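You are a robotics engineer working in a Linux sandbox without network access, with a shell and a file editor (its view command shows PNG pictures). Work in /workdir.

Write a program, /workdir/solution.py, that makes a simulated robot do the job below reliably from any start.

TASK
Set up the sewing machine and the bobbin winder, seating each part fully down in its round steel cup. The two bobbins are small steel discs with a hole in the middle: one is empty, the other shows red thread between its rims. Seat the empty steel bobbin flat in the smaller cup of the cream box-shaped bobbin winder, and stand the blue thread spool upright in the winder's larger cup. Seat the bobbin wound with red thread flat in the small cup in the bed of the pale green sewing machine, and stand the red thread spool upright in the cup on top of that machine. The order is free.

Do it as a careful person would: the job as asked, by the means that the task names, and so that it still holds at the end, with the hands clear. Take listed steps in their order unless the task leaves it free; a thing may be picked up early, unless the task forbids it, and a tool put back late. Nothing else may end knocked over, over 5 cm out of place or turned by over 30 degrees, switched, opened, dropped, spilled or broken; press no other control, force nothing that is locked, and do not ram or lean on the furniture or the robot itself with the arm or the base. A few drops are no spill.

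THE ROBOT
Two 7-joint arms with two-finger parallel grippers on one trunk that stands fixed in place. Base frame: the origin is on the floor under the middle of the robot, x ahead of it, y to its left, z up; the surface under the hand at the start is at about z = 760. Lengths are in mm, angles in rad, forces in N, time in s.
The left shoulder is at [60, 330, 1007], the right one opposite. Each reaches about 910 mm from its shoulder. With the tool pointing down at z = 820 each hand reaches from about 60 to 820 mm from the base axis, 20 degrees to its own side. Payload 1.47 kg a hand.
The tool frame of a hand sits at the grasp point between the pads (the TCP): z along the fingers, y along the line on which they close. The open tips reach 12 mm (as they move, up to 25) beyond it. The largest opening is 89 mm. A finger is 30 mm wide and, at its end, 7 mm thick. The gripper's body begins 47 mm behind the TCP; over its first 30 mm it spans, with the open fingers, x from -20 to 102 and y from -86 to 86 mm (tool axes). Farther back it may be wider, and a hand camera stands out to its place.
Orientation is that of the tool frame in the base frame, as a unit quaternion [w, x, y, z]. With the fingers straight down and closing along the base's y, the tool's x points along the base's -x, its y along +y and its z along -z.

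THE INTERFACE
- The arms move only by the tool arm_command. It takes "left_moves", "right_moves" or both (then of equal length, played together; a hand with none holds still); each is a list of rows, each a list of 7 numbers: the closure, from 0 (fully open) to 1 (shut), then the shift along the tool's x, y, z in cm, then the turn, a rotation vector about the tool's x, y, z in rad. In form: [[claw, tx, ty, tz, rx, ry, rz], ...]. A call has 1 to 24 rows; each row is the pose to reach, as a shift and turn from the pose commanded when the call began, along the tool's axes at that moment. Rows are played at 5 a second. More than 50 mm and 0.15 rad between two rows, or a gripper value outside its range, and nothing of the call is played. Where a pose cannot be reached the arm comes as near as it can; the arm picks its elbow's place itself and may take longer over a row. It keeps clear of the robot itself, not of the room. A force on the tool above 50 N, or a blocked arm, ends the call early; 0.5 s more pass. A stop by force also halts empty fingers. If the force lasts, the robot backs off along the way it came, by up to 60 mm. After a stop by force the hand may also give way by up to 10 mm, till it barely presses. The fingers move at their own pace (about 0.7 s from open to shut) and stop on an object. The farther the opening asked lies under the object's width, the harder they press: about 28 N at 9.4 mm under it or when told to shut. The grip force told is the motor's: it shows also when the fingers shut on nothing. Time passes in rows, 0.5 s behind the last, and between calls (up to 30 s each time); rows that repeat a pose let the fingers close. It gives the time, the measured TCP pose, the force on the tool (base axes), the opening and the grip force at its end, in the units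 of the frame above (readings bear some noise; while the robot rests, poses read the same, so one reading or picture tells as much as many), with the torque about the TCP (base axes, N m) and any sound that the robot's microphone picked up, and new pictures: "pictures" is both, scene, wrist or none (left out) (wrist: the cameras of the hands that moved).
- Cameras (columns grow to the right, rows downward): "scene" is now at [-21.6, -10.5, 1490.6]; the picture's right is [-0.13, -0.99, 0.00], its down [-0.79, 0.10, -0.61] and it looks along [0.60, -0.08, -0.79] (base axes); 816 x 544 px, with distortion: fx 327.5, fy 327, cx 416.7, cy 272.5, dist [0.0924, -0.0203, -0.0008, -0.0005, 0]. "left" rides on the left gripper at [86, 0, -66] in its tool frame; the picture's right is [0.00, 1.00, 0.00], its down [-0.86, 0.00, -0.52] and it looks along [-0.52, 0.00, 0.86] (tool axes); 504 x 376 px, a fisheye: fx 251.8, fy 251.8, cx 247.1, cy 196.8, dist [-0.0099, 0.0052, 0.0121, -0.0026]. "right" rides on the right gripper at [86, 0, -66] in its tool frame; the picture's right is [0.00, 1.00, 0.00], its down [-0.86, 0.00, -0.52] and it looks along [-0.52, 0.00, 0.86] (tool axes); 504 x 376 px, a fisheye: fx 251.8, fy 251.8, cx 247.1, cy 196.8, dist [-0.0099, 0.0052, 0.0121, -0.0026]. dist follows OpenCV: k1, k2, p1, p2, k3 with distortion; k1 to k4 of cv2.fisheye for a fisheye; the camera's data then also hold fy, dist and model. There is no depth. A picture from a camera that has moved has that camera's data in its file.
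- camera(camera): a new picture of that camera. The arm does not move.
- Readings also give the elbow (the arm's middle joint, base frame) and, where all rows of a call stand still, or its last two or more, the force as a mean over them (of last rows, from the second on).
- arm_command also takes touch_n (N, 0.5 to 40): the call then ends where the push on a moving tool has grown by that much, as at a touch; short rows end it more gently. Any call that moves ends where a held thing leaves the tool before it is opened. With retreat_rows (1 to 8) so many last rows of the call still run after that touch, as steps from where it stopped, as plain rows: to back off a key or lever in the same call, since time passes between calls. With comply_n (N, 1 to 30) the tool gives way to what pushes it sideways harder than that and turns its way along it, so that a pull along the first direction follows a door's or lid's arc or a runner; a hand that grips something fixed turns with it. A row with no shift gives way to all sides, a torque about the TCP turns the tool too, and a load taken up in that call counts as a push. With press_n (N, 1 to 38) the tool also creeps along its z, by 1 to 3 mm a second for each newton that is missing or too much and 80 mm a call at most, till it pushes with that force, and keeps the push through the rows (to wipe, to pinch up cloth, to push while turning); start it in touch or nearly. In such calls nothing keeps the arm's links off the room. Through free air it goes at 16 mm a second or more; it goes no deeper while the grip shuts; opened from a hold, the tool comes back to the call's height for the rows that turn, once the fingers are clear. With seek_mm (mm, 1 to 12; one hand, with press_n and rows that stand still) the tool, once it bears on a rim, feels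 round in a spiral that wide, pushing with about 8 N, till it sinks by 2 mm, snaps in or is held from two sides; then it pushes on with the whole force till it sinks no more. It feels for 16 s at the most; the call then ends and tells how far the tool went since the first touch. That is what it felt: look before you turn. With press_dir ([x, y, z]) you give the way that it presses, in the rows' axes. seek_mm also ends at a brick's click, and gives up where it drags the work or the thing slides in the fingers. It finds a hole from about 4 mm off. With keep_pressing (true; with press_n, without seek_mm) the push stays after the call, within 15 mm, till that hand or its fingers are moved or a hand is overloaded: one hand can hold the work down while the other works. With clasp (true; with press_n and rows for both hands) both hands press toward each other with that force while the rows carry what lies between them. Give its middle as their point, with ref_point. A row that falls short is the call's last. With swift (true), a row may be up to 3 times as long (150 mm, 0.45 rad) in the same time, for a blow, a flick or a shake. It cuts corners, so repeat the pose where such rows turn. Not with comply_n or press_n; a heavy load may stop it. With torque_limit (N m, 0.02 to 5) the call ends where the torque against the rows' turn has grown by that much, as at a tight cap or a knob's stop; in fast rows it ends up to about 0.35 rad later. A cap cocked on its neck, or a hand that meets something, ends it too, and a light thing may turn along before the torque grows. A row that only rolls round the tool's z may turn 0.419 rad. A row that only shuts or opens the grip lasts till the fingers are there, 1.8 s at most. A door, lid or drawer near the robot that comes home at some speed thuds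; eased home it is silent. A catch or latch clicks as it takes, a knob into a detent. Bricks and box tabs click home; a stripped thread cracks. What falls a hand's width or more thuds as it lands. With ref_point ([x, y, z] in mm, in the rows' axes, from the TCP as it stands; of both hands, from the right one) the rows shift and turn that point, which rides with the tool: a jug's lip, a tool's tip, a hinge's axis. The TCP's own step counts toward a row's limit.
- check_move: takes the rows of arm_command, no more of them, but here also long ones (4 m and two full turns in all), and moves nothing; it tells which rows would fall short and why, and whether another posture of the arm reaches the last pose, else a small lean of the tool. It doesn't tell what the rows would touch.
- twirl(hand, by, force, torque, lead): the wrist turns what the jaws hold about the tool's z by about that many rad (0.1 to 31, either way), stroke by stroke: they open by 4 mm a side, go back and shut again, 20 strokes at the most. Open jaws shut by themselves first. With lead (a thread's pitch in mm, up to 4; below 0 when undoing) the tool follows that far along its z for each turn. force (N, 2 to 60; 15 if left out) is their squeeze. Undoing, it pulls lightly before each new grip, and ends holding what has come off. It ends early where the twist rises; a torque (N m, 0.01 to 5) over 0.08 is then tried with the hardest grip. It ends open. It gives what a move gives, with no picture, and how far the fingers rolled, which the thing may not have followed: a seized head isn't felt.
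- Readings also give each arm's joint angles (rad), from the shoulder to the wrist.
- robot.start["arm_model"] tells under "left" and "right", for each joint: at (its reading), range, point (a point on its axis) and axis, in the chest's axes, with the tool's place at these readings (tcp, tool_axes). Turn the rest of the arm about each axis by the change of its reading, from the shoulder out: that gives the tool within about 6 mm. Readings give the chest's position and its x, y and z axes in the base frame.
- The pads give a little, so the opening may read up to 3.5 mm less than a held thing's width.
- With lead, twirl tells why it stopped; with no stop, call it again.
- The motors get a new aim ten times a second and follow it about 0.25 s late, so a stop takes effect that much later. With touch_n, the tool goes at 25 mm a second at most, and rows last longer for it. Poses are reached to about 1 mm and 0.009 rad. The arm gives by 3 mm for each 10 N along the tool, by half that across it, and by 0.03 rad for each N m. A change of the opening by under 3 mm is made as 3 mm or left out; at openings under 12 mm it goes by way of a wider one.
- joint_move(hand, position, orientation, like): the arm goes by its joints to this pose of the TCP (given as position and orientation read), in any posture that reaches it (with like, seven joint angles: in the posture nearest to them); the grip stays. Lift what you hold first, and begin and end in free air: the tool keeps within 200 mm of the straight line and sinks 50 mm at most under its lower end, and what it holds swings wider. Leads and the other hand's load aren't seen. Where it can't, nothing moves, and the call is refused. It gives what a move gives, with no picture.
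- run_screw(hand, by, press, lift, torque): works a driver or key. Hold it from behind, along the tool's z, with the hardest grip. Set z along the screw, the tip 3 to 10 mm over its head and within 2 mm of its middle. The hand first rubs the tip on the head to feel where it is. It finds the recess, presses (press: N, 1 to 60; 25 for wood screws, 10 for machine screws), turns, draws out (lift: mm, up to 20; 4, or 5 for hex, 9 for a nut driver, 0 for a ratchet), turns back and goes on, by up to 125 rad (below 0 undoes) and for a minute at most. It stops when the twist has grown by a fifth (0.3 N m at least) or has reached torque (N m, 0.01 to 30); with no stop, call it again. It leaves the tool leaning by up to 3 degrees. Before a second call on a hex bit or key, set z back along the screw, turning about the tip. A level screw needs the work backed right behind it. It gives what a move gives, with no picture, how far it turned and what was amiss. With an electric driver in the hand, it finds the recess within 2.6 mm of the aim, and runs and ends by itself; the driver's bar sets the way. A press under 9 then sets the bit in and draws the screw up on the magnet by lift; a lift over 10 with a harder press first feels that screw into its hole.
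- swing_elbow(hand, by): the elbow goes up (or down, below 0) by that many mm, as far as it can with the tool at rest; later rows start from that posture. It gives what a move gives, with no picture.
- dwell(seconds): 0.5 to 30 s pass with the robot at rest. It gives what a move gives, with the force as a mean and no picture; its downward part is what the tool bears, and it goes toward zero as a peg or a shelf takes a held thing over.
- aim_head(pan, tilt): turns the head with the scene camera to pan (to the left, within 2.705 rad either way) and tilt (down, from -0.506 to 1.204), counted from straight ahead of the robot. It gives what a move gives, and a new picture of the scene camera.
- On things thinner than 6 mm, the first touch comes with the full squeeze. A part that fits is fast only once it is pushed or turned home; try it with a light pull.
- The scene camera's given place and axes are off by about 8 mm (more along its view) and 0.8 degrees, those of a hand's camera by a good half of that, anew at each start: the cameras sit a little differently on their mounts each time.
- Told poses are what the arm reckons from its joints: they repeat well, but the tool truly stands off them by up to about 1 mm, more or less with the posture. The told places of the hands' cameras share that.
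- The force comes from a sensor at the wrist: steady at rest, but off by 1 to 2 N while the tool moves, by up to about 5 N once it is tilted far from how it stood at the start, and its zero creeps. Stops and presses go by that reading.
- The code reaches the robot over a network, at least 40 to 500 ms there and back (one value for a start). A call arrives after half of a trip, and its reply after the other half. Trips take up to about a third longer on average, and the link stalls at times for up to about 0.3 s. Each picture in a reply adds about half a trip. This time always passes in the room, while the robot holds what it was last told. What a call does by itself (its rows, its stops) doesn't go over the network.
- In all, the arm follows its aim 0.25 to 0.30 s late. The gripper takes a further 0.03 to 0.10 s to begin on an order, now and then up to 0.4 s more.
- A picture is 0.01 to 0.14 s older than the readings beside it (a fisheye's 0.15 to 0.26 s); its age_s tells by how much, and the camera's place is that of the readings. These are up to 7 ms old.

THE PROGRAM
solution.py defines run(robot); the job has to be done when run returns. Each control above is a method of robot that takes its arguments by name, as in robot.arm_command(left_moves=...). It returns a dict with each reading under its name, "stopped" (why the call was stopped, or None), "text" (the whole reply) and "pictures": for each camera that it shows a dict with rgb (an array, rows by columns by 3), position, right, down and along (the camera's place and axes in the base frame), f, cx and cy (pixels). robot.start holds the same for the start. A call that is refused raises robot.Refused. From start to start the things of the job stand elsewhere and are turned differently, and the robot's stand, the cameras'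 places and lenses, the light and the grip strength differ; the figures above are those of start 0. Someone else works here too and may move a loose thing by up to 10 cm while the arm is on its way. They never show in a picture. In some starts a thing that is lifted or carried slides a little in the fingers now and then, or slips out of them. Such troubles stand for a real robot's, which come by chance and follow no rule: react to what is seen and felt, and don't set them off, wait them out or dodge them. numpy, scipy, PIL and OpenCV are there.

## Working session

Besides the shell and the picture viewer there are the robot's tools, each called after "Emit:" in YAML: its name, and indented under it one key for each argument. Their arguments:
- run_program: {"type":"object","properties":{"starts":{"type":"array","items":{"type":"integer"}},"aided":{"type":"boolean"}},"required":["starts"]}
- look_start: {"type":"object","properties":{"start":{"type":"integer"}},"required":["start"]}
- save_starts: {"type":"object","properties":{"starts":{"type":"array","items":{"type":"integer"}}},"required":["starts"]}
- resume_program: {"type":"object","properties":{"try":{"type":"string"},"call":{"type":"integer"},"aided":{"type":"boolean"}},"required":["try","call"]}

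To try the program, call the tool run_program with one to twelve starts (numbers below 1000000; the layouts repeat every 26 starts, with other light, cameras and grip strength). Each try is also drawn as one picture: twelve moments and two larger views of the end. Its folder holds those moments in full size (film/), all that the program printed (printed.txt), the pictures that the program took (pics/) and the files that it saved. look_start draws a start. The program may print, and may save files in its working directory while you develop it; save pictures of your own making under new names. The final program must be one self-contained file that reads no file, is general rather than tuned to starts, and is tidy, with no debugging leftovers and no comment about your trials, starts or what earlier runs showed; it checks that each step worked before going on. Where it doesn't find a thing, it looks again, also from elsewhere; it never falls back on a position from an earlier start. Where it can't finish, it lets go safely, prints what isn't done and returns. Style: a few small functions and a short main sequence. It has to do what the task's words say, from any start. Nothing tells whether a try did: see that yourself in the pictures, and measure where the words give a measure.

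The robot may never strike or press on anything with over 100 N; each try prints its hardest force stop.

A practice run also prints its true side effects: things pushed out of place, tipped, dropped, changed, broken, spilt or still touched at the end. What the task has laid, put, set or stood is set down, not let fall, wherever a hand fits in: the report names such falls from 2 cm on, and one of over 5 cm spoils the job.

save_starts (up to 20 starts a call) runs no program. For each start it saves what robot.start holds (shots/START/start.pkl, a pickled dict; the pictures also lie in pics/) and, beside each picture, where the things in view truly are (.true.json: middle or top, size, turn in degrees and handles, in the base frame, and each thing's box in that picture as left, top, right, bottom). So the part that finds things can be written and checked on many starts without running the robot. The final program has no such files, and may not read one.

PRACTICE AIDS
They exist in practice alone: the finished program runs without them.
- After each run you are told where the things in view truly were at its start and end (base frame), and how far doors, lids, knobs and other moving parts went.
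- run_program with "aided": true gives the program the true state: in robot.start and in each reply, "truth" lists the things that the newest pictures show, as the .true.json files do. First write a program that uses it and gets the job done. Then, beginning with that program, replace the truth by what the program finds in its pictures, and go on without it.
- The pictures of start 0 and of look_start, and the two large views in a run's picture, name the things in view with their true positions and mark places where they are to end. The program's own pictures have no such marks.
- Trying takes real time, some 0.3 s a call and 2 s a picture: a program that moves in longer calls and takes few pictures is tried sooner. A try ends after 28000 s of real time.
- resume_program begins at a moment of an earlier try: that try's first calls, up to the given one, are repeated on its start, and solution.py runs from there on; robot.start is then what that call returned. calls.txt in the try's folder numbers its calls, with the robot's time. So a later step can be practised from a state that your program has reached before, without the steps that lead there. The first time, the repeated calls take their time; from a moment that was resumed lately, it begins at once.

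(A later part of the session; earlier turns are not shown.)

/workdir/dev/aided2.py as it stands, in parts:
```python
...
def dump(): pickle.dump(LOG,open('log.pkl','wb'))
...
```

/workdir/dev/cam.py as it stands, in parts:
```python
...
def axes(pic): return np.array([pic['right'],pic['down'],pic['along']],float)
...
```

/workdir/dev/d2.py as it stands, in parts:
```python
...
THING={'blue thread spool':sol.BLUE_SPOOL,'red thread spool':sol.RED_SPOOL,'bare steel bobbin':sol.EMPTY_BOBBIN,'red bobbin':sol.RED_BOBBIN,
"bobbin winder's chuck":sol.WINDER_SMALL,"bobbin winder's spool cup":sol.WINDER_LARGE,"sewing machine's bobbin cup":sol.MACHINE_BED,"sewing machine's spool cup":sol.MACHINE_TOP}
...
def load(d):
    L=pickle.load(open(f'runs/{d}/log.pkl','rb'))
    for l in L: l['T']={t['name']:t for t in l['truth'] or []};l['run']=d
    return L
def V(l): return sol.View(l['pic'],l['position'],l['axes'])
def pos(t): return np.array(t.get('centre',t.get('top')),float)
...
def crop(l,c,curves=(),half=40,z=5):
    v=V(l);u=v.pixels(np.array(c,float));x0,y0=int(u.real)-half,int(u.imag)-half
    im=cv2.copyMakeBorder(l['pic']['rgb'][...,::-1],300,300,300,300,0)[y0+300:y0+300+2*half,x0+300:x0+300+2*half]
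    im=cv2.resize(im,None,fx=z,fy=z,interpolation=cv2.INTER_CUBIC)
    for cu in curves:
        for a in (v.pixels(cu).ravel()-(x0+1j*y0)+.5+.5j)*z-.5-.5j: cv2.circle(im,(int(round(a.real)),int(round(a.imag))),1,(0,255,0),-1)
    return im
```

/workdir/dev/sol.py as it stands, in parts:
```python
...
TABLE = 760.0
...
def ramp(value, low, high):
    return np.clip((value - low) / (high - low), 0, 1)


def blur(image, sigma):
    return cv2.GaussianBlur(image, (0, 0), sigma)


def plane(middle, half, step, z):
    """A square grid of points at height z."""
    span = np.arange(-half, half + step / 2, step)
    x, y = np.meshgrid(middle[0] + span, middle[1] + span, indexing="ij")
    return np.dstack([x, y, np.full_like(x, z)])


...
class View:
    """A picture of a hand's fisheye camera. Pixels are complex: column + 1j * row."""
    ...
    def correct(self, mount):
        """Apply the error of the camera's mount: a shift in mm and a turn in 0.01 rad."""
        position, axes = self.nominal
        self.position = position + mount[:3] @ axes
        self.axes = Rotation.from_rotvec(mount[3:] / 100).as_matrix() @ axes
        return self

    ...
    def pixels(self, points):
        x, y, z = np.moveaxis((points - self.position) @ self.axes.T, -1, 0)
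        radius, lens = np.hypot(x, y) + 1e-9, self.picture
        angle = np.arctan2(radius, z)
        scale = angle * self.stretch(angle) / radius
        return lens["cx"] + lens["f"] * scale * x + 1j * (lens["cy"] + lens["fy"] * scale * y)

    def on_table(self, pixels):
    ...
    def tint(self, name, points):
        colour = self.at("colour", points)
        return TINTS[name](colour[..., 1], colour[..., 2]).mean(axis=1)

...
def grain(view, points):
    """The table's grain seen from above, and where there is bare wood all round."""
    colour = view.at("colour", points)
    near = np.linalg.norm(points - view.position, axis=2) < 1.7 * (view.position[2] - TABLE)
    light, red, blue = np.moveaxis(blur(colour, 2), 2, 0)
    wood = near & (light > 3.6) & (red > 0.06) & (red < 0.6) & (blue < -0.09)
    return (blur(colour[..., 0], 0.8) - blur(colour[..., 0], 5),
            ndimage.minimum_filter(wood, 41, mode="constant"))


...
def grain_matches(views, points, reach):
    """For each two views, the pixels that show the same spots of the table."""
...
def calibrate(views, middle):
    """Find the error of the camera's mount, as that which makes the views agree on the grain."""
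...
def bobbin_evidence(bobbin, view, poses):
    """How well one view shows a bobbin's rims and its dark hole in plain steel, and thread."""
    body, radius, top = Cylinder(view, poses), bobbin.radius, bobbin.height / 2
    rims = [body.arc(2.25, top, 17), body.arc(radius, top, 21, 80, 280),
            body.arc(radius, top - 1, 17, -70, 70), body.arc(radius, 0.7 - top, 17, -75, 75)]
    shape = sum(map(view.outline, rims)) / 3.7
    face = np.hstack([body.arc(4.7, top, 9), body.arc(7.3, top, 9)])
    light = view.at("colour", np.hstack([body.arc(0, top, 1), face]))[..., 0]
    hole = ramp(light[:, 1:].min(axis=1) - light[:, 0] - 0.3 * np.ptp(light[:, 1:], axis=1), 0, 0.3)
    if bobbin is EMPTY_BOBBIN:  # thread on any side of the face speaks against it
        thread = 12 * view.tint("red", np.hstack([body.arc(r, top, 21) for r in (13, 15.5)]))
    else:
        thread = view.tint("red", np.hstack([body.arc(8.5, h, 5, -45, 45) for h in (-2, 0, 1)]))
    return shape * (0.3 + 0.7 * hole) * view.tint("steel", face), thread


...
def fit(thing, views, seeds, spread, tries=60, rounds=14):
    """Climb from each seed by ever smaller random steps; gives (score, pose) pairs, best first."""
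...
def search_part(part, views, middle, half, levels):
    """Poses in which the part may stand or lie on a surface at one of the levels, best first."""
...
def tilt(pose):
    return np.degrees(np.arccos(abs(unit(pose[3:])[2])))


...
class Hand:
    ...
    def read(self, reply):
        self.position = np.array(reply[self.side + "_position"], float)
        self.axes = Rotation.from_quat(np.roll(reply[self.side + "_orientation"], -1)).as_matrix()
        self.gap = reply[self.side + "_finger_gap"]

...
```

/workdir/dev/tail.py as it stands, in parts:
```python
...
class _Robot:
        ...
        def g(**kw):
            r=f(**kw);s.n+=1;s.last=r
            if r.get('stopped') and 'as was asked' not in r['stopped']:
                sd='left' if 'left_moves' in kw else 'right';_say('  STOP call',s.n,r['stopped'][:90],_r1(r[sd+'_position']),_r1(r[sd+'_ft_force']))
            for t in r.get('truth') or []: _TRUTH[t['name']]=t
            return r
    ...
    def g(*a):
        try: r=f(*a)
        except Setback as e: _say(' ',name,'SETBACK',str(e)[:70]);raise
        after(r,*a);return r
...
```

Emit:
run_program:
  starts: [39,43,44,46]
  aided: true

```text
start 39: the program ran to its end; ended at 1908 s after 939 calls; force stops 0; side effects: none; picture: runs/014_start39/film.png
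truly, at the start (base frame, mm): bare steel bobbin middle [455.0, 206.0, 766.0], turned -81.0 degrees; bobbin winder's chuck top [605.0, 140.0, 804.0], turned -90.0 degrees; blue thread spool middle [413.0, 406.0, 781.0], turned 112.0 degrees; bobbin winder's spool cup top [605.0, 60.0, 803.0], turned -90.0 degrees; red bobbin middle [411.0, -59.0, 766.0], turned -178.0 degrees; sewing machine's bobbin cup top [564.0, -240.0, 813.0], turned -90.0 degrees; red thread spool middle [326.0, -495.0, 781.0], turned 76.0 degrees; sewing machine's spool cup top [626.0, -290.0, 1028.0], turned -90.0 degrees; button press lever middle [629.0, 348.0, 1082.0], turned to 0.0 degrees (shut 0.0, open 66.0); sewing machine sew key middle [586.0, -148.0, 925.0], slid to -0.0 (shut 0.0, open 2.0); sewing machine foot lifter middle [626.0, -102.0, 943.0], turned to 40.0 degrees (shut 0.0, open 40.0)
truly, at the end (base frame, mm): bare steel bobbin middle [409.0, 150.0, 770.0], turned -30.0 degrees; bobbin winder's chuck top [605.0, 140.0, 804.0], turned -90.0 degrees; blue thread spool middle [415.0, 268.0, 775.0], turned 157.0 degrees; bobbin winder's spool cup top [605.0, 60.0, 803.0], turned -90.0 degrees; red bobbin middle [377.0, -140.0, 770.0], turned -158.0 degrees; sewing machine's bobbin cup top [564.0, -240.0, 813.0], turned -90.0 degrees; red thread spool middle [326.0, -495.0, 781.0], turned 76.0 degrees; sewing machine's spool cup top [626.0, -290.0, 1028.0], turned -90.0 degrees; button press lever middle [627.0, 348.0, 1079.0], turned to 1.0 degrees (shut 0.0, open 66.0); sewing machine hand wheel middle [626.0, -486.0, 970.0], turned to -0.0 degrees (shut 0.0, open 180.0); sewing machine sew key middle [586.0, -148.0, 925.0], slid to -0.0 (shut 0.0, open 2.0); sewing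 machine switch middle [568.0, -420.0, 850.0], turned to -7.0 degrees (shut -7.0, open 7.0); sewing machine middle [626.0, -280.0, 899.0], turned -90.0 degrees
truly, parts that move: button press lever turns from 0 (shut) to 66 (open) degrees: 0 at the start, 0 to 1 on the way, 1 at the end; sewing machine sew key slides from 0 (shut) to 2 (open) mm: -0 at the start, -0 to -0 on the way, -0 at the end; sewing machine foot lifter turns from 0 (shut) to 40 (open) degrees: 40 at the start, 39.9 to 40 on the way, 39.9 at the end; sewing machine hand wheel turns from 0 (shut) to 180 (open) degrees: -0 at the start, -0 to -0 on the way, -0 at the end; sewing machine switch turns from -7 (shut) to 7 (open) degrees: -7 at the start, -7 to -7 on the way, -7 at the end; bobbin winder switch turns from -7 (shut) to 7 (open) degrees: -7 at the start, -7 to -7 on the way, -7 at the end; bobbin winder spindle turns from 0 (shut) to 90 (open) degrees: -0 at the start, -0 to -0 on the way, -0 at the end; button press ram slides from 0 (shut) to 76 (open) mm: 0 at the start, 0 to 1.4 on the way, 1.4 at the end
left hand: stopped in row 5 (left hand): the arm was blocked (hand on something outside); the commanded pose is now the measured one
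left hand: stopped in row 3 (left hand): the arm was blocked; the commanded pose is now the measured one
blue thread spool: it was not found within reach
red thread spool: it was not found within reach
empty bobbin: it was not found within reach
red bobbin: it was not found within reach
blue thread spool: it was not found within reach
red thread spool: it was not found within reach
empty bobbin: it was not found within reach
red bobbin: it was not found within reach
Not done: blue thread spool in the winder's larger cup; red thread spool in the cup on top of the machine; empty bobbin in the winder's smaller cup; red bobbin in the cup in the machine's bed

start 43: the program ran to its end; ended at 2550 s after 1355 calls; force stops 16, the hardest at 54 N; side effects: none; picture: runs/014_start43/film.png
truly, at the start (base frame, mm): bare steel bobbin middle [564.0, 238.0, 766.0], turned 134.0 degrees; bobbin winder's chuck top [655.0, 190.0, 804.0], turned -90.0 degrees; blue thread spool middle [533.0, 363.0, 781.0], turned -40.0 degrees; bobbin winder's spool cup top [655.0, 110.0, 803.0], turned -90.0 degrees; red bobbin middle [494.0, -176.0, 766.0], turned 54.0 degrees; sewing machine's bobbin cup top [614.0, -190.0, 813.0], turned -90.0 degrees; red thread spool middle [413.0, -293.0, 781.0], turned -52.0 degrees; sewing machine's spool cup top [676.0, -240.0, 1028.0], turned -90.0 degrees; sewing machine sew key middle [636.0, -98.0, 925.0], slid to -0.0 (shut 0.0, open 2.0); button press lever middle [679.0, 398.0, 1082.0], turned to 0.0 degrees (shut 0.0, open 66.0); sewing machine foot lifter middle [676.0, -53.0, 943.0], turned to 40.0 degrees (shut 0.0, open 40.0)
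truly, at the end (base frame, mm): bare steel bobbin middle [477.0, 188.0, 766.0], turned 133.0 degrees; bobbin winder's chuck top [655.0, 190.0, 804.0], turned -90.0 degrees; blue thread spool middle [533.0, 363.0, 781.0], turned -40.0 degrees; bobbin winder's spool cup top [655.0, 110.0, 803.0], turned -90.0 degrees; red bobbin middle [432.0, -187.0, 770.0], turned 15.0 degrees; sewing machine's bobbin cup top [618.0, -191.0, 813.0], turned -89.0 degrees; red thread spool middle [422.0, -136.0, 775.0], turned -162.0 degrees; sewing machine's spool cup top [681.0, -239.0, 1028.0], turned -89.0 degrees; button press lever middle [679.0, 398.0, 1082.0], turned to 0.0 degrees (shut 0.0, open 66.0); sewing machine hand wheel middle [685.0, -435.0, 970.0], turned to 1.2 degrees (shut 0.0, open 180.0)
truly, parts that move: sewing machine sew key slides from 0 (shut) to 2 (open) mm: -0 at the start, -0 to -0 on the way, -0 at the end; button press lever turns from 0 (shut) to 66 (open) degrees: 0 at the start, 0 to 0 on the way, 0 at the end; sewing machine foot lifter turns from 0 (shut) to 40 (open) degrees: 40 at the start, 38.9 to 40 on the way, 38.9 at the end; sewing machine hand wheel turns from 0 (shut) to 180 (open) degrees: -0 at the start, -0 to 1.2 on the way, 1.2 at the end; sewing machine switch turns from -7 (shut) to 7 (open) degrees: -7 at the start, -7 to -7 on the way, -7 at the end; sewing machine needle bar slides from 0 (shut) to 15 (open) mm: 0.3 at the start, 0.3 to 9.3 on the way, 9.3 at the end; sewing machine presser foot slides from 0 (shut) to 16 (open) mm: 16 at the start, 15.6 to 16 on the way, 15.6 at the end; bobbin winder switch turns from -7 (shut) to 7 (open) degrees: -7 at the start, -7 to -7 on the way, -7 at the end
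ce on the tool passed its limit at 50 N (the readings are from after the stop); the commanded pose is now the measured one
blue thread spool: the winder's larger cup is not where it was seen
blue thread spool: the winder's larger cup is not where it was seen
blue thread spool: the cups were not found
red thread spool: the cup on top of the machine is not where it was seen
red thread spool: the cup on top of the machine is not where it was seen
red thread spool: the cup on top of the machine is not where it was seen
red thread spool: the cup on top of the machine is not where it was seen
red thread spool: the cup on top of the machine is not where it was seen
red thread spool: the cup on top of the machine is not where it was seen
red thread spool: the cup on top of the machine is not where it was seen
red thread spool: the cup on top of the machine is not where it was seen
empty bobbin: the cups were not found
red bobbin: stopped in row 8 (right hand): the force on the tool passed its limit at 50 N (the readings are from after the stop); the commanded pose is now the measured one
red bobbin: stopped in row 8 (right hand): the force on the tool passed its limit at 50 N (the readings are from after the stop); the commanded pose is now the measured one
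red bobbin: stopped in row 2 (right hand): the force on the tool passed its limit at 50 N (the readings are from after the stop); the commanded pose is now the measured one
red bobbin: stopped in row 2 (right hand): the force on the tool passed its limit at 50 N (the readings are from after the stop); the commanded pose is now the measured one
red bobbin: stopped in row 8 (right hand): the force on the tool passed its limit at 50 N (the readings are from after the stop); the commanded pose is now the measured one
red bobbin: stopped in row 2 (right hand): the force on the tool passed its limit at 54 N (the readings are from after the stop); the commanded pose is now the measured one
red bobbin: stopped in row 2 (right hand): the force on the tool passed its limit at 53 N (the readings are from after the stop); the commanded pose is now the measured one
red bobbin: stopped in row 8 (right hand): the force on the tool passed its limit at 50 N (the readings are from after the stop); the commanded pose is now the measured one
Not done: blue thread spool in the winder's larger cup; red thread spool in the cup on top of the machine; empty bobbin in the winder's smaller cup; red bobbin in the cup in the machine's bed

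start 44: the program ran to its end; ended at 965 s after 524 calls; force stops 0; side effects: none; picture: runs/014_start44/film.png
truly, at the start (base frame, mm): bare steel bobbin middle [444.0, 154.0, 766.0], turned -47.0 degrees; bobbin winder's chuck top [605.0, 140.0, 804.0], turned -90.0 degrees; blue thread spool middle [498.0, 330.0, 781.0], turned -177.0 degrees; bobbin winder's spool cup top [605.0, 60.0, 803.0], turned -90.0 degrees; red bobbin middle [415.0, -59.0, 766.0], turned -48.0 degrees; sewing machine's bobbin cup top [564.0, -240.0, 813.0], turned -90.0 degrees; red thread spool middle [396.0, -293.0, 781.0], turned 17.0 degrees; sewing machine's spool cup top [626.0, -290.0, 1028.0], turned -90.0 degrees
truly, at the end (base frame, mm): bare steel bobbin middle [419.0, 270.0, 770.0], turned -13.0 degrees; bobbin winder's chuck top [605.0, 140.0, 804.0], turned -90.0 degrees; blue thread spool middle [413.0, 208.0, 775.0], turned 159.0 degrees; bobbin winder's spool cup top [605.0, 60.0, 803.0], turned -90.0 degrees; red bobbin middle [364.0, -148.0, 770.0], turned 17.0 degrees; sewing machine's bobbin cup top [564.0, -240.0, 813.0], turned -90.0 degrees; red thread spool middle [396.0, -293.0, 781.0], turned 17.0 degrees; sewing machine's spool cup top [626.0, -290.0, 1028.0], turned -90.0 degrees; button press lever middle [629.0, 348.0, 1082.0], turned to 0.0 degrees (shut 0.0, open 66.0); sewing machine hand wheel middle [626.0, -486.0, 970.0], turned to -0.0 degrees (shut 0.0, open 180.0); sewing machine sew key middle [586.0, -148.0, 925.0], slid to -0.0 (shut 0.0, open 2.0); sewing machine switch middle [568.0, -420.0, 850.0], turned to -7.0 degrees (shut -7.0, open 7.0); sewing machine middle [626.0, -280.0, 899.0], turned -90.0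 degrees
truly, parts that move: button press lever turns from 0 (shut) to 66 (open) degrees: 0 at the start, 0 to 0 on the way, 0 at the end; sewing machine hand wheel turns from 0 (shut) to 180 (open) degrees: -0 at the start, -0 to -0 on the way, -0 at the end; sewing machine sew key slides from 0 (shut) to 2 (open) mm: -0 at the start, -0 to -0 on the way, -0 at the end; sewing machine switch turns from -7 (shut) to 7 (open) degrees: -7 at the start, -7 to -7 on the way, -7 at the end; bobbin winder spindle turns from 0 (shut) to 90 (open) degrees: -0 at the start, -0 to -0 on the way, -0 at the end; bobbin winder switch turns from -7 (shut) to 7 (open) degrees: -7 at the start, -7 to -7 on the way, -7 at the end; button press ram slides from 0 (shut) to 76 (open) mm: 0 at the start, 0 to 0 on the way, 0 at the end; sewing machine foot lifter turns from 0 (shut) to 40 (open) degrees: 40 at the start, 40 to 40 on the way, 40 at the end
blue thread spool: the cups were not found
red thread spool: the cups were not found
empty bobbin: the cups were not found
red bobbin: the cups were not found
blue thread spool: the cups were not found
red thread spool: the cups were not found
empty bobbin: the cups were not found
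red bobbin: the cups were not found
Not done: blue thread spool in the winder's larger cup; red thread spool in the cup on top of the machine; empty bobbin in the winder's smaller cup; red bobbin in the cup in the machine's bed

start 46: the program ran to its end; ended at 2147 s after 1085 calls; force stops 1, the hardest at 50 N; side effects: none; picture: runs/014_start46/film.png
truly, at the start (base frame, mm): bare steel bobbin middle [548.0, 191.0, 766.0], turned -134.0 degrees; bobbin winder's chuck top [655.0, 140.0, 804.0], turned -90.0 degrees; blue thread spool middle [468.0, 121.0, 781.0], turned 18.0 degrees; bobbin winder's spool cup top [655.0, 60.0, 803.0], turned -90.0 degrees; red bobbin middle [521.0, -104.0, 766.0], turned -154.0 degrees; sewing machine's bobbin cup top [614.0, -240.0, 813.0], turned -90.0 degrees; red thread spool middle [458.0, -231.0, 781.0], turned -39.0 degrees; sewing machine's spool cup top [676.0, -290.0, 1028.0], turned -90.0 degrees
truly, at the end (base frame, mm): bare steel bobbin middle [477.0, 147.0, 766.0], turned -123.0 degrees; bobbin winder's chuck top [655.0, 140.0, 804.0], turned -90.0 degrees; blue thread spool middle [473.0, 205.0, 775.0], turned 173.0 degrees; bobbin winder's spool cup top [655.0, 60.0, 803.0], turned -90.0 degrees; red bobbin middle [438.0, -195.0, 770.0], turned 28.0 degrees; sewing machine's bobbin cup top [614.0, -240.0, 813.0], turned -90.0 degrees; red thread spool middle [419.0, -142.0, 775.0], turned -135.0 degrees; sewing machine's spool cup top [676.0, -290.0, 1028.0], turned -90.0 degrees; button press lever middle [679.0, 348.0, 1082.0], turned to -0.0 degrees (shut 0.0, open 66.0); sewing machine hand wheel middle [676.0, -486.0, 970.0], turned to -0.0 degrees (shut 0.0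, open 180.0)
truly, parts that move: button press lever turns from 0 (shut) to 66 (open) degrees: 0 at the start, 0 to 0.5 on the way, -0 at the end; sewing machine hand wheel turns from 0 (shut) to 180 (open) degrees: -0 at the start, -0 to -0 on the way, -0 at the end; bobbin winder switch turns from -7 (shut) to 7 (open) degrees: -7 at the start, -7 to -7 on the way, -7 at the end; bobbin winder spindle turns from 0 (shut) to 90 (open) degrees: -0 at the start, -0 to -0 on the way, -0 at the end; button press ram slides from 0 (shut) to 76 (open) mm: 0 at the start, 0 to 0.7 on the way, 0 at the end; sewing machine sew key slides from 0 (shut) to 2 (open) mm: -0 at the start, -0 to -0 on the way, -0 at the end; sewing machine foot lifter turns from 0 (shut) to 40 (open) degrees: 40 at the start, 40 to 40 on the way, 40 at the end; sewing machine needle bar slides from 0 (shut) to 15 (open) mm: 0.3 at the start, 0.3 to 0.3 on the way, 0.3 at the end
r cup is not where it was seen
blue thread spool: the winder's larger cup is not where it was seen
blue thread spool: the winder's larger cup is not where it was seen
blue thread spool: the winder's larger cup is not where it was seen
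red thread spool: the cups were not found
empty bobbin: the winder's smaller cup is not where it was seen
empty bobbin: the winder's smaller cup is not where it was seen
empty bobbin: stopped in row 4 (left hand): the arm was blocked (hand on something outside); the commanded pose is now the measured one
empty bobbin: stopped in row 2 (left hand): the arm was blocked; the commanded pose is now the measured one
empty bobbin: stopped in row 3 (left hand): the arm was blocked; the commanded pose is now the measured one
empty bobbin: stopped in row 3 (left hand): the arm was blocked; the commanded pose is now the measured one
empty bobbin: stopped in row 3 (left hand): the arm was blocked; the commanded pose is now the measured one
empty bobbin: stopped in row 3 (left hand): the arm was blocked; the commanded pose is now the measured one
red bobbin: the cups were not found
blue thread spool: the winder's larger cup is not where it was seen
blue thread spool: the winder's larger cup is not where it was seen
blue thread spool: the winder's larger cup is not where it was seen
blue thread spool: the winder's larger cup is not where it was seen
blue thread spool: the cups were not found
red thread spool: the cups were not found
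empty bobbin: the winder's smaller cup is not where it was seen
empty bobbin: the winder's smaller cup is not where it was seen
empty bobbin: the winder's smaller cup is not where it was seen
empty bobbin: stopped in row 3 (left hand): the arm was blocked; the commanded pose is now the measured one
empty bobbin: stopped in row 3 (left hand): the arm was blocked; the commanded pose is now the measured one
empty bobbin: stopped in row 2 (left hand): the arm was blocked; the commanded pose is now the measured one
empty bobbin: stopped in row 2 (left hand): the arm was blocked; the commanded pose is now the measured one
empty bobbin: stopped in row 3 (left hand): the force on the tool passed its limit at 50 N (the readings are from after the stop); the commanded pose is now the measured one
red bobbin: the cups were not found
Not done: blue thread spool in the winder's larger cup; red thread spool in the cup on top of the machine; empty bobbin in the winder's smaller cup; red bobbin in the cup in the machine's bed
```

```bash
cd /workdir; for s in 39 43 44 46; do echo == $s; grep -m1 -n "^blue thread spool call" runs/014_start$s/dev.txt; grep mount runs/014_start$s/dev.txt | head -4 | cut -c1-120; done; sed -n '1,/^blue thread spool call/p' runs/014_start39/dev.txt | cut -c1-170;  sed -n '1,/^blue thread spool call/p' runs/014_start43/dev.txt | grep -v search| cut -c1-170; sed -n '1,/^blue thread spool call/p' runs/014_start46/dev.txt | grep -v search| cut -c1-170
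```

```text
== 39
21:blue thread spool call 161
left mount [-4.8, -2.3, -7.4, -0.2, 0.2, 0.2] cups [[1.6, 0.5], [1.1, 0.0]]
right mount [3.6, 0.5, 0.7, 0.5, -0.0, 0.6] cups [[0.3, 0.4], [0.2, -0.6]]
left mount [-0.8, 29.5, 20.2, -1.5, 11.5, -11.4] cups [[-51.8, 217.1], [-40.4, 221.9]]
right mount [-12.5, 0.3, 4.8, -0.1, -6.9, 2.4] cups [[-7.7, -122.7], [-39.3, -143.1]]
== 43
20:blue thread spool call 153
right mount [0.5, -2.7, -3.8, 1.3, -0.7, 0.3] cups [[0.7, 0.2], [0.7, -0.2]]
left mount [-1.5, -3.0, -5.3, 0.4, -0.5, -0.7] cups [[1.3, -0.1], [1.2, -0.2]]
left mount [-0.1, -0.0, 2.5, -0.0, 0.0, -3.4] cups [[-57.4, 191.7], [-70.1, 194.5]]
right mount [-0.2, 2.7, 5.6, -4.9, -2.5, 0.0] cups [[36.4, -87.0], [-63.8, -108.5]]
== 44
19:blue thread spool call 159
left mount [3.5, 4.8, -8.4, 0.6, 0.2, 0.8] cups [[0.5, 0.5], [-0.7, 0.4]]
right mount [2.7, 0.4, 6.4, 0.5, -0.1, -0.3] cups [[1.3, -0.3], [0.2, -0.8]]
== 46
24:blue thread spool call 189
left mount [-1.0, -4.8, -1.7, -0.6, -1.3, 0.5] cups [[-1.3, -0.7], [-1.0, -0.6]]
right mount [-2.1, -0.1, -2.2, 1.1, 0.5, -0.2] cups [[1.3, 0.5], [-0.9, -1.3]]
left mount [-0.1, -0.2, -7.5, 0.0, -0.0, 0.3] cups [[-389.1, -20.0], [-320.1, 87.9]]
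left mount [5.2, 13.7, 5.3, -9.9, 2.8, -0.8] cups [[-62.1, 247.8], [-70.4, 244.3]]
SCRAMBLE blue thread spool
left mount [-4.8, -2.3, -7.4, -0.2, 0.2, 0.2] cups [[1.6, 0.5], [1.1, 0.0]]
  search 7 0.52 [0.6, 0.8, 0.1] tilt 1 0
  search 2 0.57 [1.1, 0.7, -0.2] tilt 1 0
  found [0.6, 0.7, 0.0]
  pick 0.5 [15.4, -0.0, 44.0] 31.3 call 53
SCRAMBLE red thread spool
SCRAMBLE empty bobbin
  search 7 0.49 [0.2, 0.3, -0.6] tilt 1 0
  search 2 0.51 [-0.2, -0.2, 0.5] tilt 3 0
  found [0.5, 0.1, 0.0]
  pick 0.49 [10.3, 0.0, 31.3] 20.8 call 89
  STOP call 96 stopped in row 5 (left hand): the arm was blocked (hand on something outside); the command [382.9, 211.6, 934.8] [-0.3, 0.5, 0.6]
  STOP call 97 stopped in row 3 (left hand): the arm was blocked; the commanded pose is now the measured  [370.3, 205.3, 951.0] [0.0, 0.5, 0.6]
SCRAMBLE red bobbin
right mount [3.6, 0.5, 0.7, 0.5, -0.0, 0.6] cups [[0.3, 0.4], [0.2, -0.6]]
  search 7 0.53 [0.1, -0.2, -0.5] tilt 3 0
  search 2 0.47 [0.7, 0.6, -1.2] tilt 6 0
  found [-0.6, 0.3, 0.0]
  pick 0.43 [9.7, 0.0, 32.2] 20.5 call 150
blue thread spool call 161
SCRAMBLE blue thread spool
SCRAMBLE red thread spool
right mount [0.5, -2.7, -3.8, 1.3, -0.7, 0.3] cups [[0.7, 0.2], [0.7, -0.2]]
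  found [0.6, -0.2, 0.0]
  pick 0.53 [15.2, -0.0, 43.4] 31.9 call 55
SCRAMBLE empty bobbin
left mount [-1.5, -3.0, -5.3, 0.4, -0.5, -0.7] cups [[1.3, -0.1], [1.2, -0.2]]
  found [0.1, -0.0, 0.0]
  pick SETBACK it has moved
scramble failed it has moved
SCRAMBLE red bobbin
  found [-0.2, -0.2, 0.0]
  pick 0.47 [10.7, 0.0, 32.1] 19.7 call 141
blue thread spool call 153
SCRAMBLE blue thread spool
left mount [-1.0, -4.8, -1.7, -0.6, -1.3, 0.5] cups [[-1.3, -0.7], [-1.0, -0.6]]
  found [-0.3, 0.2, 0.0]
  pick 0.5 [15.9, -0.0, 44.0] 31.7 call 53
SCRAMBLE red thread spool
right mount [-2.1, -0.1, -2.2, 1.1, 0.5, -0.2] cups [[1.3, 0.5], [-0.9, -1.3]]
  found [0.0, -0.1, 0.0]
  pick 0.54 [15.8, 0.0, 43.6] 30.7 call 111
SCRAMBLE empty bobbin
  found [-1.3, -0.0, 0.0]
  pick SETBACK it has moved
scramble failed it has moved
SCRAMBLE red bobbin
  found [-1.0, -0.1, 0.0]
  pick 0.46 [10.5, 0.0, 31.4] 20.8 call 177
blue thread spool call 189
```

```bash
cd /workdir && cat > dev/t26.py <<'E'
from d2 import *;from sol import *
for f in sorted(glob.glob('runs/01[1234]_*/log.pkl')):
    d=f.split('/')[1];L=load(d);o=[]
    for side in('left','right'):
        ls=[l for l in L if l['side']==side and 'find_cups' in l['tag']][:7]
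        vs=[View(l['pic'],*l['nominal']) for l in ls];mid=np.array([420,250 if side=='left' else -250,0.])
        m=calibrate(vs,mid)
        M=list(grain_matches([v.correct(m) for v in vs],plane(mid,220,1.,TABLE),4))
        e=np.concatenate([abs(b.pixels(a.on_table(ia))-ib) for a,b,ia,ib in M])
        o.append(f'{len(M)} pairs {len(e)} n {(e<.7).sum()} in med {np.median(e):.2f}')
    print(d,*o,sep=' | ',flush=True)
E
python dev/t26.py &
cat > dev/t27.py <<'E'
from d2 import *;from sol import *
import re,cam
D=[]
for d in ('014_start39','014_start43','014_start44','014_start46'):
    L=load(d);txt=open(f'runs/{d}/dev.txt').read();c0=int(re.search(r'^blue thread spool call (\d+)',txt,re.M)[1])
    for side,names in(('left',('blue thread spool','bare steel bobbin')),('right',('red thread spool','red bobbin'))):
        m=np.array(eval(re.search(side+r' mount (\[.*?\])',txt)[1]))
        ls=[l for l in L if l['side']==side and l['call']>c0 and 'survey' in l['tag']][:7]
        vs=[View(l['pic'],np.array(l['pic']['position']),cam.axes(l['pic'])).correct(m) for l in ls]
        T={}
        for l in ls: T.update(l['T'])
        for n in names:
            t=T.get(n)
            if not t or t['tilt'] in(0,180): continue
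            D.append((n,d,[(v.picture,v.position,v.axes) for v in vs],t))
pickle.dump(D,open('dev/S3.pkl','wb'))
E
python dev/t27.py; cat > dev/t28.py <<'E'
from d2 import *;from sol import *
import sol
exec(open(sys.argv[1]).read()) if sys.argv[1]!='-' else 0
rows=[]
for n,d,vs,t in pickle.load(open('dev/S3.pkl','rb')):
    if sys.argv[2] not in n: continue
    views=[View(*v) for v in vs];p=THING[n];sg=np.sign(pos(t)[1])
    R=search_part(p,views,np.array([420,250*sg,0]),380,[760,804])
    hit=[r for r in R if np.linalg.norm(r[1][:3]-pos(t))<15];miss=[r for r in R if np.linalg.norm(r[1][:3]-pos(t))>=15]
    loc=search_part(p,views,pos(t),15,[760])[0]
    print(d,n,'hit',hit and (round(hit[0][0],2),hit[0][1][:3]-pos(t),round(tilt(hit[0][1]))),'false',miss and round(miss[0][0],2),'local %.2f %.0f'%(loc[0],tilt(loc[1])))
    if 'bobbin' in n: rows.append(np.hstack([crop(dict(pic=v[0],position=v[1],axes=v[2]),pos(t),half=21,z=4) for v in vs]))
cv2.imwrite('dev/a.png',np.vstack(rows))
E
python dev/t28.py - ''; wait
```

```text
011_start0 | 21 pairs 2638 n 1807 in med 0.51 | 21 pairs 2898 n 2247 in med 0.42
011_start4 | 21 pairs 1116 n 845 in med 0.40 | 21 pairs 2132 n 1500 in med 0.50
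012_start1 | 21 pairs 2661 n 2329 in med 0.33 | 21 pairs 2511 n 1587 in med 0.55
012_start19 | 21 pairs 2319 n 1546 in med 0.52 | 21 pairs 1682 n 1355 in med 0.35
012_start2 | 21 pairs 2726 n 1790 in med 0.53 | 21 pairs 2414 n 1767 in med 0.46
012_start21 | 21 pairs 2262 n 1633 in med 0.47 | 21 pairs 1777 n 1139 in med 0.55
012_start3 | 21 pairs 2876 n 2312 in med 0.40 | 21 pairs 2195 n 1700 in med 0.37
012_start6 | 21 pairs 1006 n 828 in med 0.28 | 21 pairs 2399 n 2071 in med 0.31
012_start8 | 13 pairs 98 n 89 in med 0.23 | 18 pairs 576 n 414 in med 0.45
012_start9 | 21 pairs 2716 n 2048 in med 0.44 | 21 pairs 2686 n 1730 in med 0.51
013_start31 | 7 pairs 51 n 35 in med 0.40 | 21 pairs 1000 n 851 in med 0.32
013_start33 | 21 pairs 2215 n 1626 in med 0.43 | 21 pairs 2514 n 2183 in med 0.31
013_start36 | 21 pairs 1716 n 944 in med 0.63 | 21 pairs 2663 n 2020 in med 0.44
013_start38 | 21 pairs 2654 n 1794 in med 0.51 | 21 pairs 2246 n 1680 in med 0.42
013_start42 | 21 pairs 2105 n 1555 in med 0.48 | 21 pairs 2465 n 1486 in med 0.56
014_start39 | 21 pairs 2313 n 1711 in med 0.39 | 21 pairs 2946 n 2271 in med 0.38
014_start43 | 21 pairs 1664 n 1162 in med 0.49 | 21 pairs 1937 n 1511 in med 0.39
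014_start44 | 21 pairs 2646 n 2145 in med 0.37 | 21 pairs 2485 n 1759 in med 0.47
014_start46 | 21 pairs 1113 n 815 in med 0.42 | 19 pairs 989 n 596 in med 0.59
014_start39 blue thread spool hit (np.float64(0.52), array([0.74, 0.2 , 0.89]), 90) false 0.17 local 0.52 90
014_start39 bare steel bobbin hit [] false 0.15 local 0.14 85
014_start39 red bobbin hit [] false 0.13 local 0.05 81
014_start43 red thread spool hit (np.float64(0.43), array([ 1.1 , -0.06, -1.89]), 89) false 0.05 local 0.43 89
014_start43 red bobbin hit (np.float64(0.13), array([ 1.33,  0.13, -2.28]), 84) false 0.05 local 0.13 85
014_start44 blue thread spool hit (np.float64(0.48), array([-1.36, -0.61,  0.89]), 87) false 0.18 local 0.48 87
014_start44 bare steel bobbin hit (np.float64(0.22), array([-1.09,  0.04,  0.63]), 86) false 0.19 local 0.22 86
014_start44 red bobbin hit (np.float64(0.14), array([ 0.62,  0.37, -0.93]), 85) false 0.08 local 0.14 85
014_start46 blue thread spool hit (np.float64(0.48), array([-0.81, -0.94, -0.83]), 89) false 0.14 local 0.48 89
014_start46 red thread spool hit (np.float64(0.43), array([ 0.25,  0.6 , -1.03]), 89) false 0.05 local 0.43 89
014_start46 red bobbin hit (np.float64(0.27), array([ 0.2 ,  0.3 , -1.54]), 87) false 0.08 local 0.28 87
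```

View /workdir/dev/a.png

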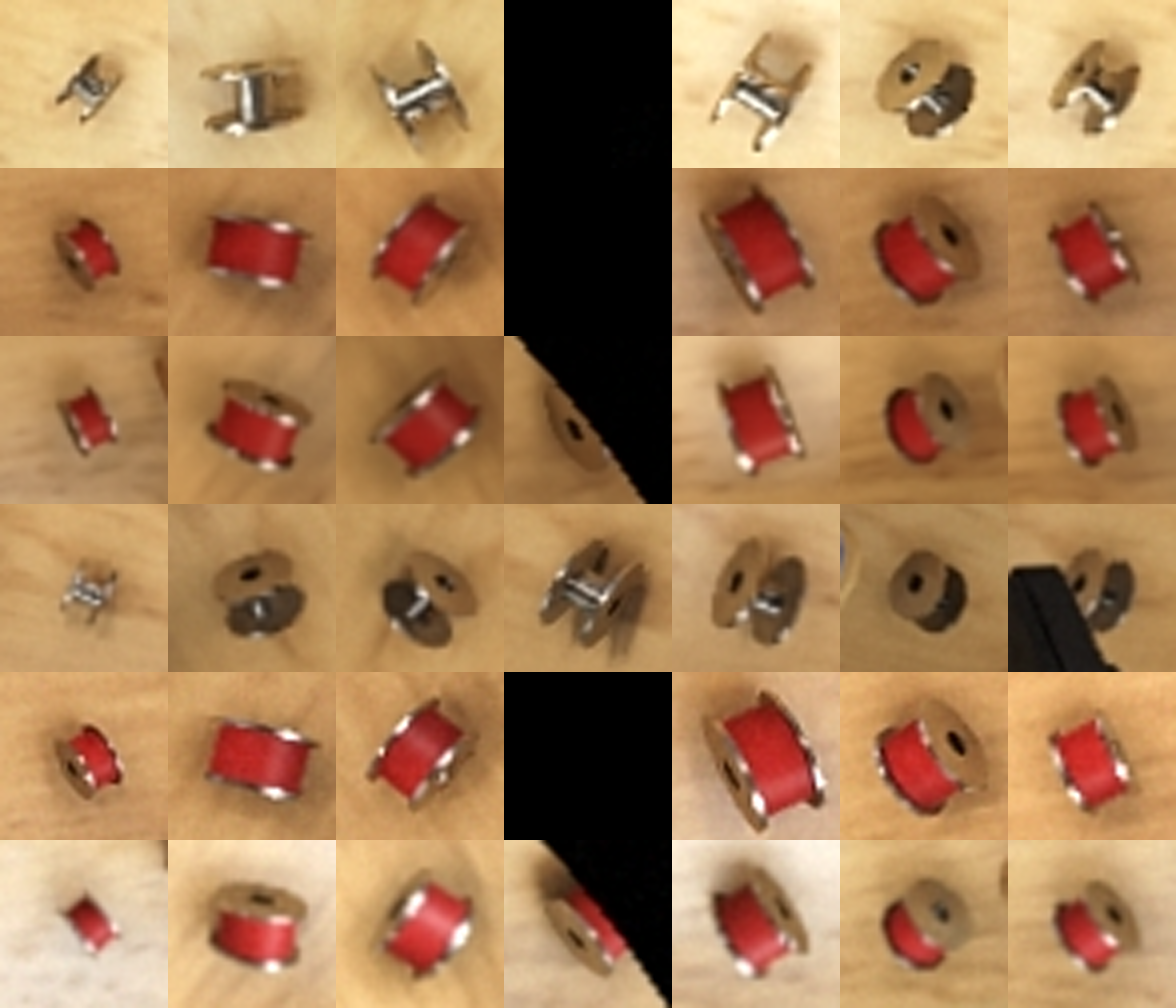

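```bash
cd /workdir && python - <<'E'
s=open('dev/sol.py').read()
def rep(a,b):
    global s
    assert s.count(a)==1,(a,s.count(a));s=s.replace(a,b)
rep('''    return shape * (0.3 + 0.7 * hole) * view.tint("steel", face), thread
''','''    mirrors_table = ramp(abs(body.axis[:, 0, 2]), 0.7, 0.3)
    steel = np.maximum(view.tint("steel", face), view.tint("wood", face) * mirrors_table)
    return shape * (0.3 + 0.7 * hole) * steel, thread
''')
rep('''    light, red, blue = np.moveaxis(blur(colour, 2), 2, 0)
    wood = near & (light > 3.6) & (red > 0.06) & (red < 0.6) & (blue < -0.09)
''','''    smooth = blur(colour, 2)
    wood = near & (smooth[..., 0] > 3.4) & (smooth[..., 1] > smooth[..., 2] + 0.1)
    if wood.any():
        wood &= (abs(smooth - np.median(smooth[wood], axis=0)) < [0.8, 0.2, 0.3]).all(axis=2)
''')
open('dev/sol.py','w').write(s)
E
cat > dev/t29.py <<'E'
from d2 import *;from sol import *
import sol_v1
rows=[]
for d,side in (('012_start8','left'),('013_start31','left'),('012_start6','left'),('014_start46','right')):
    L=load(d);ls=[l for l in L if l['side']==side and 'find_cups' in l['tag']][:7];mid=np.array([420,250 if side=='left' else -250,0.])
    P=plane(mid,220,1.,TABLE);ims=[]
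    for l in ls[::2]:
        v=V(l);u=v.pixels(P);im=cv2.remap(l['pic']['rgb'][...,::-1].copy(),np.float32(u.real),np.float32(u.imag),1)
        for g,c in((grain,(0,255,0)),(sol_v1.grain,(255,0,255))):
            cs,_=cv2.findContours(g(v,P)[1].astype(np.uint8),cv2.RETR_LIST,cv2.CHAIN_APPROX_SIMPLE);cv2.drawContours(im,cs,-1,c,2)
        ims.append(cv2.resize(im,(250,250),interpolation=cv2.INTER_AREA))
    rows.append(np.hstack(ims))
cv2.imwrite('dev/b.png',np.vstack(rows))
E
python dev/t28.py - bobbin & python dev/t29.py; wait
```

```text
014_start39 bare steel bobbin hit [] false 0.15 local 0.14 85
014_start39 red bobbin hit (np.float64(0.16), array([-0.51, -0.13, -1.46]), 90) false 0.14 local 0.16 90
014_start43 red bobbin hit (np.float64(0.23), array([ 1.34,  0.04, -2.38]), 84) false 0.09 local 0.22 84
014_start44 bare steel bobbin hit (np.float64(0.31), array([-1.09,  0.13,  0.73]), 88) false 0.19 local 0.31 88
014_start44 red bobbin hit (np.float64(0.25), array([ 0.73,  0.49, -1.08]), 85) false 0.08 local 0.25 85
014_start46 red bobbin hit (np.float64(0.3), array([ 0.01,  0.27, -1.62]), 85) false 0.08 local 0.30 85
```

View /workdir/dev/b.png

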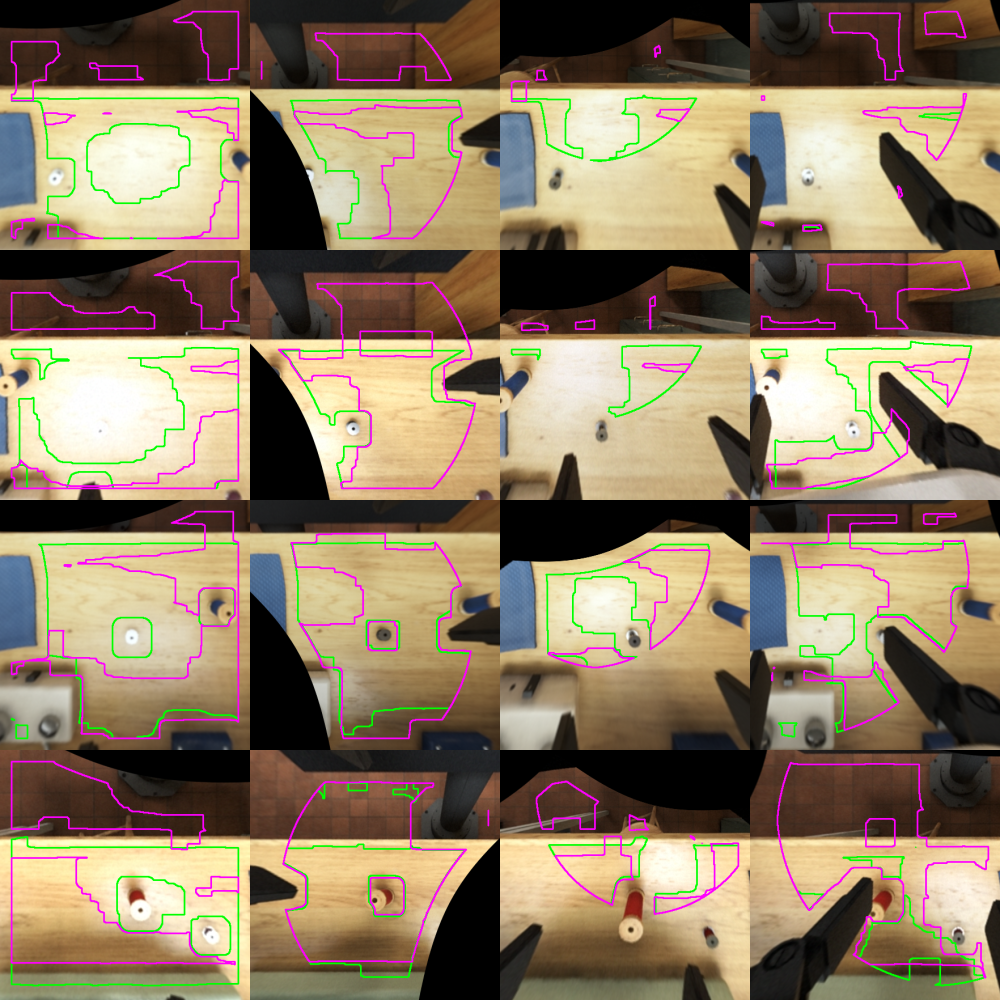

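```bash
cd /workdir && python - <<'E'
s=open('dev/sol.py').read()
def rep(a,b):
    global s
    assert s.count(a)==1,(a,s.count(a));s=s.replace(a,b)
rep('''    smooth = blur(colour, 2)
    wood = near & (smooth[..., 0] > 3.4) & (smooth[..., 1] > smooth[..., 2] + 0.1)
    if wood.any():
        wood &= (abs(smooth - np.median(smooth[wood], axis=0)) < [0.8, 0.2, 0.3]).all(axis=2)
''','''    light, red, blue = np.moveaxis(blur(colour, 2), 2, 0)
    wood = near & (light > np.percentile(light, 90) - 1.1) & (red < 0.6) & (blue < 0.08)
''')
open('dev/sol.py','w').write(s)
E
cat > dev/t26.py <<'E'
from d2 import *;from sol import *
for f in sorted(glob.glob('runs/01[1234]_*/log.pkl'))[int(sys.argv[1])::2]:
    d=f.split('/')[1];L=load(d);o=[]
    for side in('left','right'):
        ls=[l for l in L if l['side']==side and 'find_cups' in l['tag']][:7]
        vs=[View(l['pic'],*l['nominal']) for l in ls];mid=np.array([420,250 if side=='left' else -250,0.])
        m=calibrate(vs,mid)
        M=list(grain_matches([v.correct(m) for v in vs],plane(mid,220,1.,TABLE),4))
        e=np.concatenate([abs(b.pixels(a.on_table(ia))-ib) for a,b,ia,ib in M])
        T={}
        for l in ls:T.update(l['T'])
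        er=[]
        for n in (('blue thread spool','bare steel bobbin') if side=='left' else ('red thread spool','red bobbin')):
            if n in T: er.append(fit(THING[n],vs,[[*pos(T[n]),0,0,1]],(2,2,2,0,0,0))[0][1][:3]-pos(T[n]))
        o.append(f'{len(e)} med {np.median(e):.2f} err {np.round(np.mean(er,0),1)}')
    print(d,*o,sep=' | ',flush=True)
E
python dev/t26.py 0 & python dev/t26.py 1; wait
```

```text
011_start4 | 2026 med 0.37 err [-0.1 -0.2  0.2] | 2091 med 0.50 err [-0.3  0.2  0.1]
011_start0 | 2645 med 0.51 err [-0.   0.1  0.1] | 2954 med 0.42 err [-0.4  0.9  0.6]
012_start19 | 2729 med 0.53 err [-0.2  0.1 -0. ] | 2329 med 0.36 err [ 0.6 -0.3  0.1]
012_start1 | 2691 med 0.33 err [-0.2 -0.4  0.2] | 2595 med 0.56 err [ 0.2 -0.2  0.2]
012_start21 | 2263 med 0.47 err [ 0.2 -0.2  0.2] | 1844 med 0.56 err [0.2 0.1 0.1]
012_start2 | 2803 med 0.53 err [-1.   0.3 -0. ] | 2615 med 0.48 err [-0.1  0.4 -0.3]
012_start6 | 2702 med 0.33 err [-0.3  0.5 -0.4] | 2752 med 0.34 err [-0.2 -0.1  0.3]
012_start3 | 2883 med 0.39 err [ 1.2 -0.7 -0.2] | 2294 med 0.37 err [ 0.1 -0.  -0.2]
012_start9 | 2731 med 0.44 err [-0.6 -0.1  0.7] | 2727 med 0.51 err [ 1.   0.2 -0.2]
012_start8 | 1952 med 0.45 err [ 0.4 -0.4 -0.4] | 1972 med 0.47 err [-0.1 -0.  -0.1]
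013_start31 | 1532 med 0.56 err [0.3 0.3 0.2] | 1649 med 0.36 err [0.3 0.4 0.2]
013_start33 | 2289 med 0.44 err [-0.3 -0.1  0.5] | 2540 med 0.32 err [0.1 0.3 0.3]
013_start36 | 1828 med 0.64 err [-0.1  0.1  0.1] | 2714 med 0.44 err [0.1 0.4 0.4]
013_start38 | 3052 med 0.52 err [ 0.2 -0.   0. ] | 2488 med 0.45 err [ 1.  -0.   0.4]
013_start42 | 2079 med 0.47 err [-0.9  0.4  0.5] | 2610 med 0.60 err [-0.1  0.1  0.4]
014_start39 | 2514 med 0.41 err [ 0.7  0.6 -0.3] | 2876 med 0.37 err [ 0.1 -0.2 -0.4]
014_start43 | 1699 med 0.50 err [0.4 0.  0.3] | 1894 med 0.39 err [-0.2 -0.1  0.3]
014_start44 | 2655 med 0.36 err [-0.6  0.1  0.2] | 2539 med 0.47 err [-0.2 -0.4  0.6]
014_start46 | 1863 med 0.47 err [-0.7  0.1 -0.7] | 1767 med 0.59 err [ 0.2  0.4 -0.5]
```

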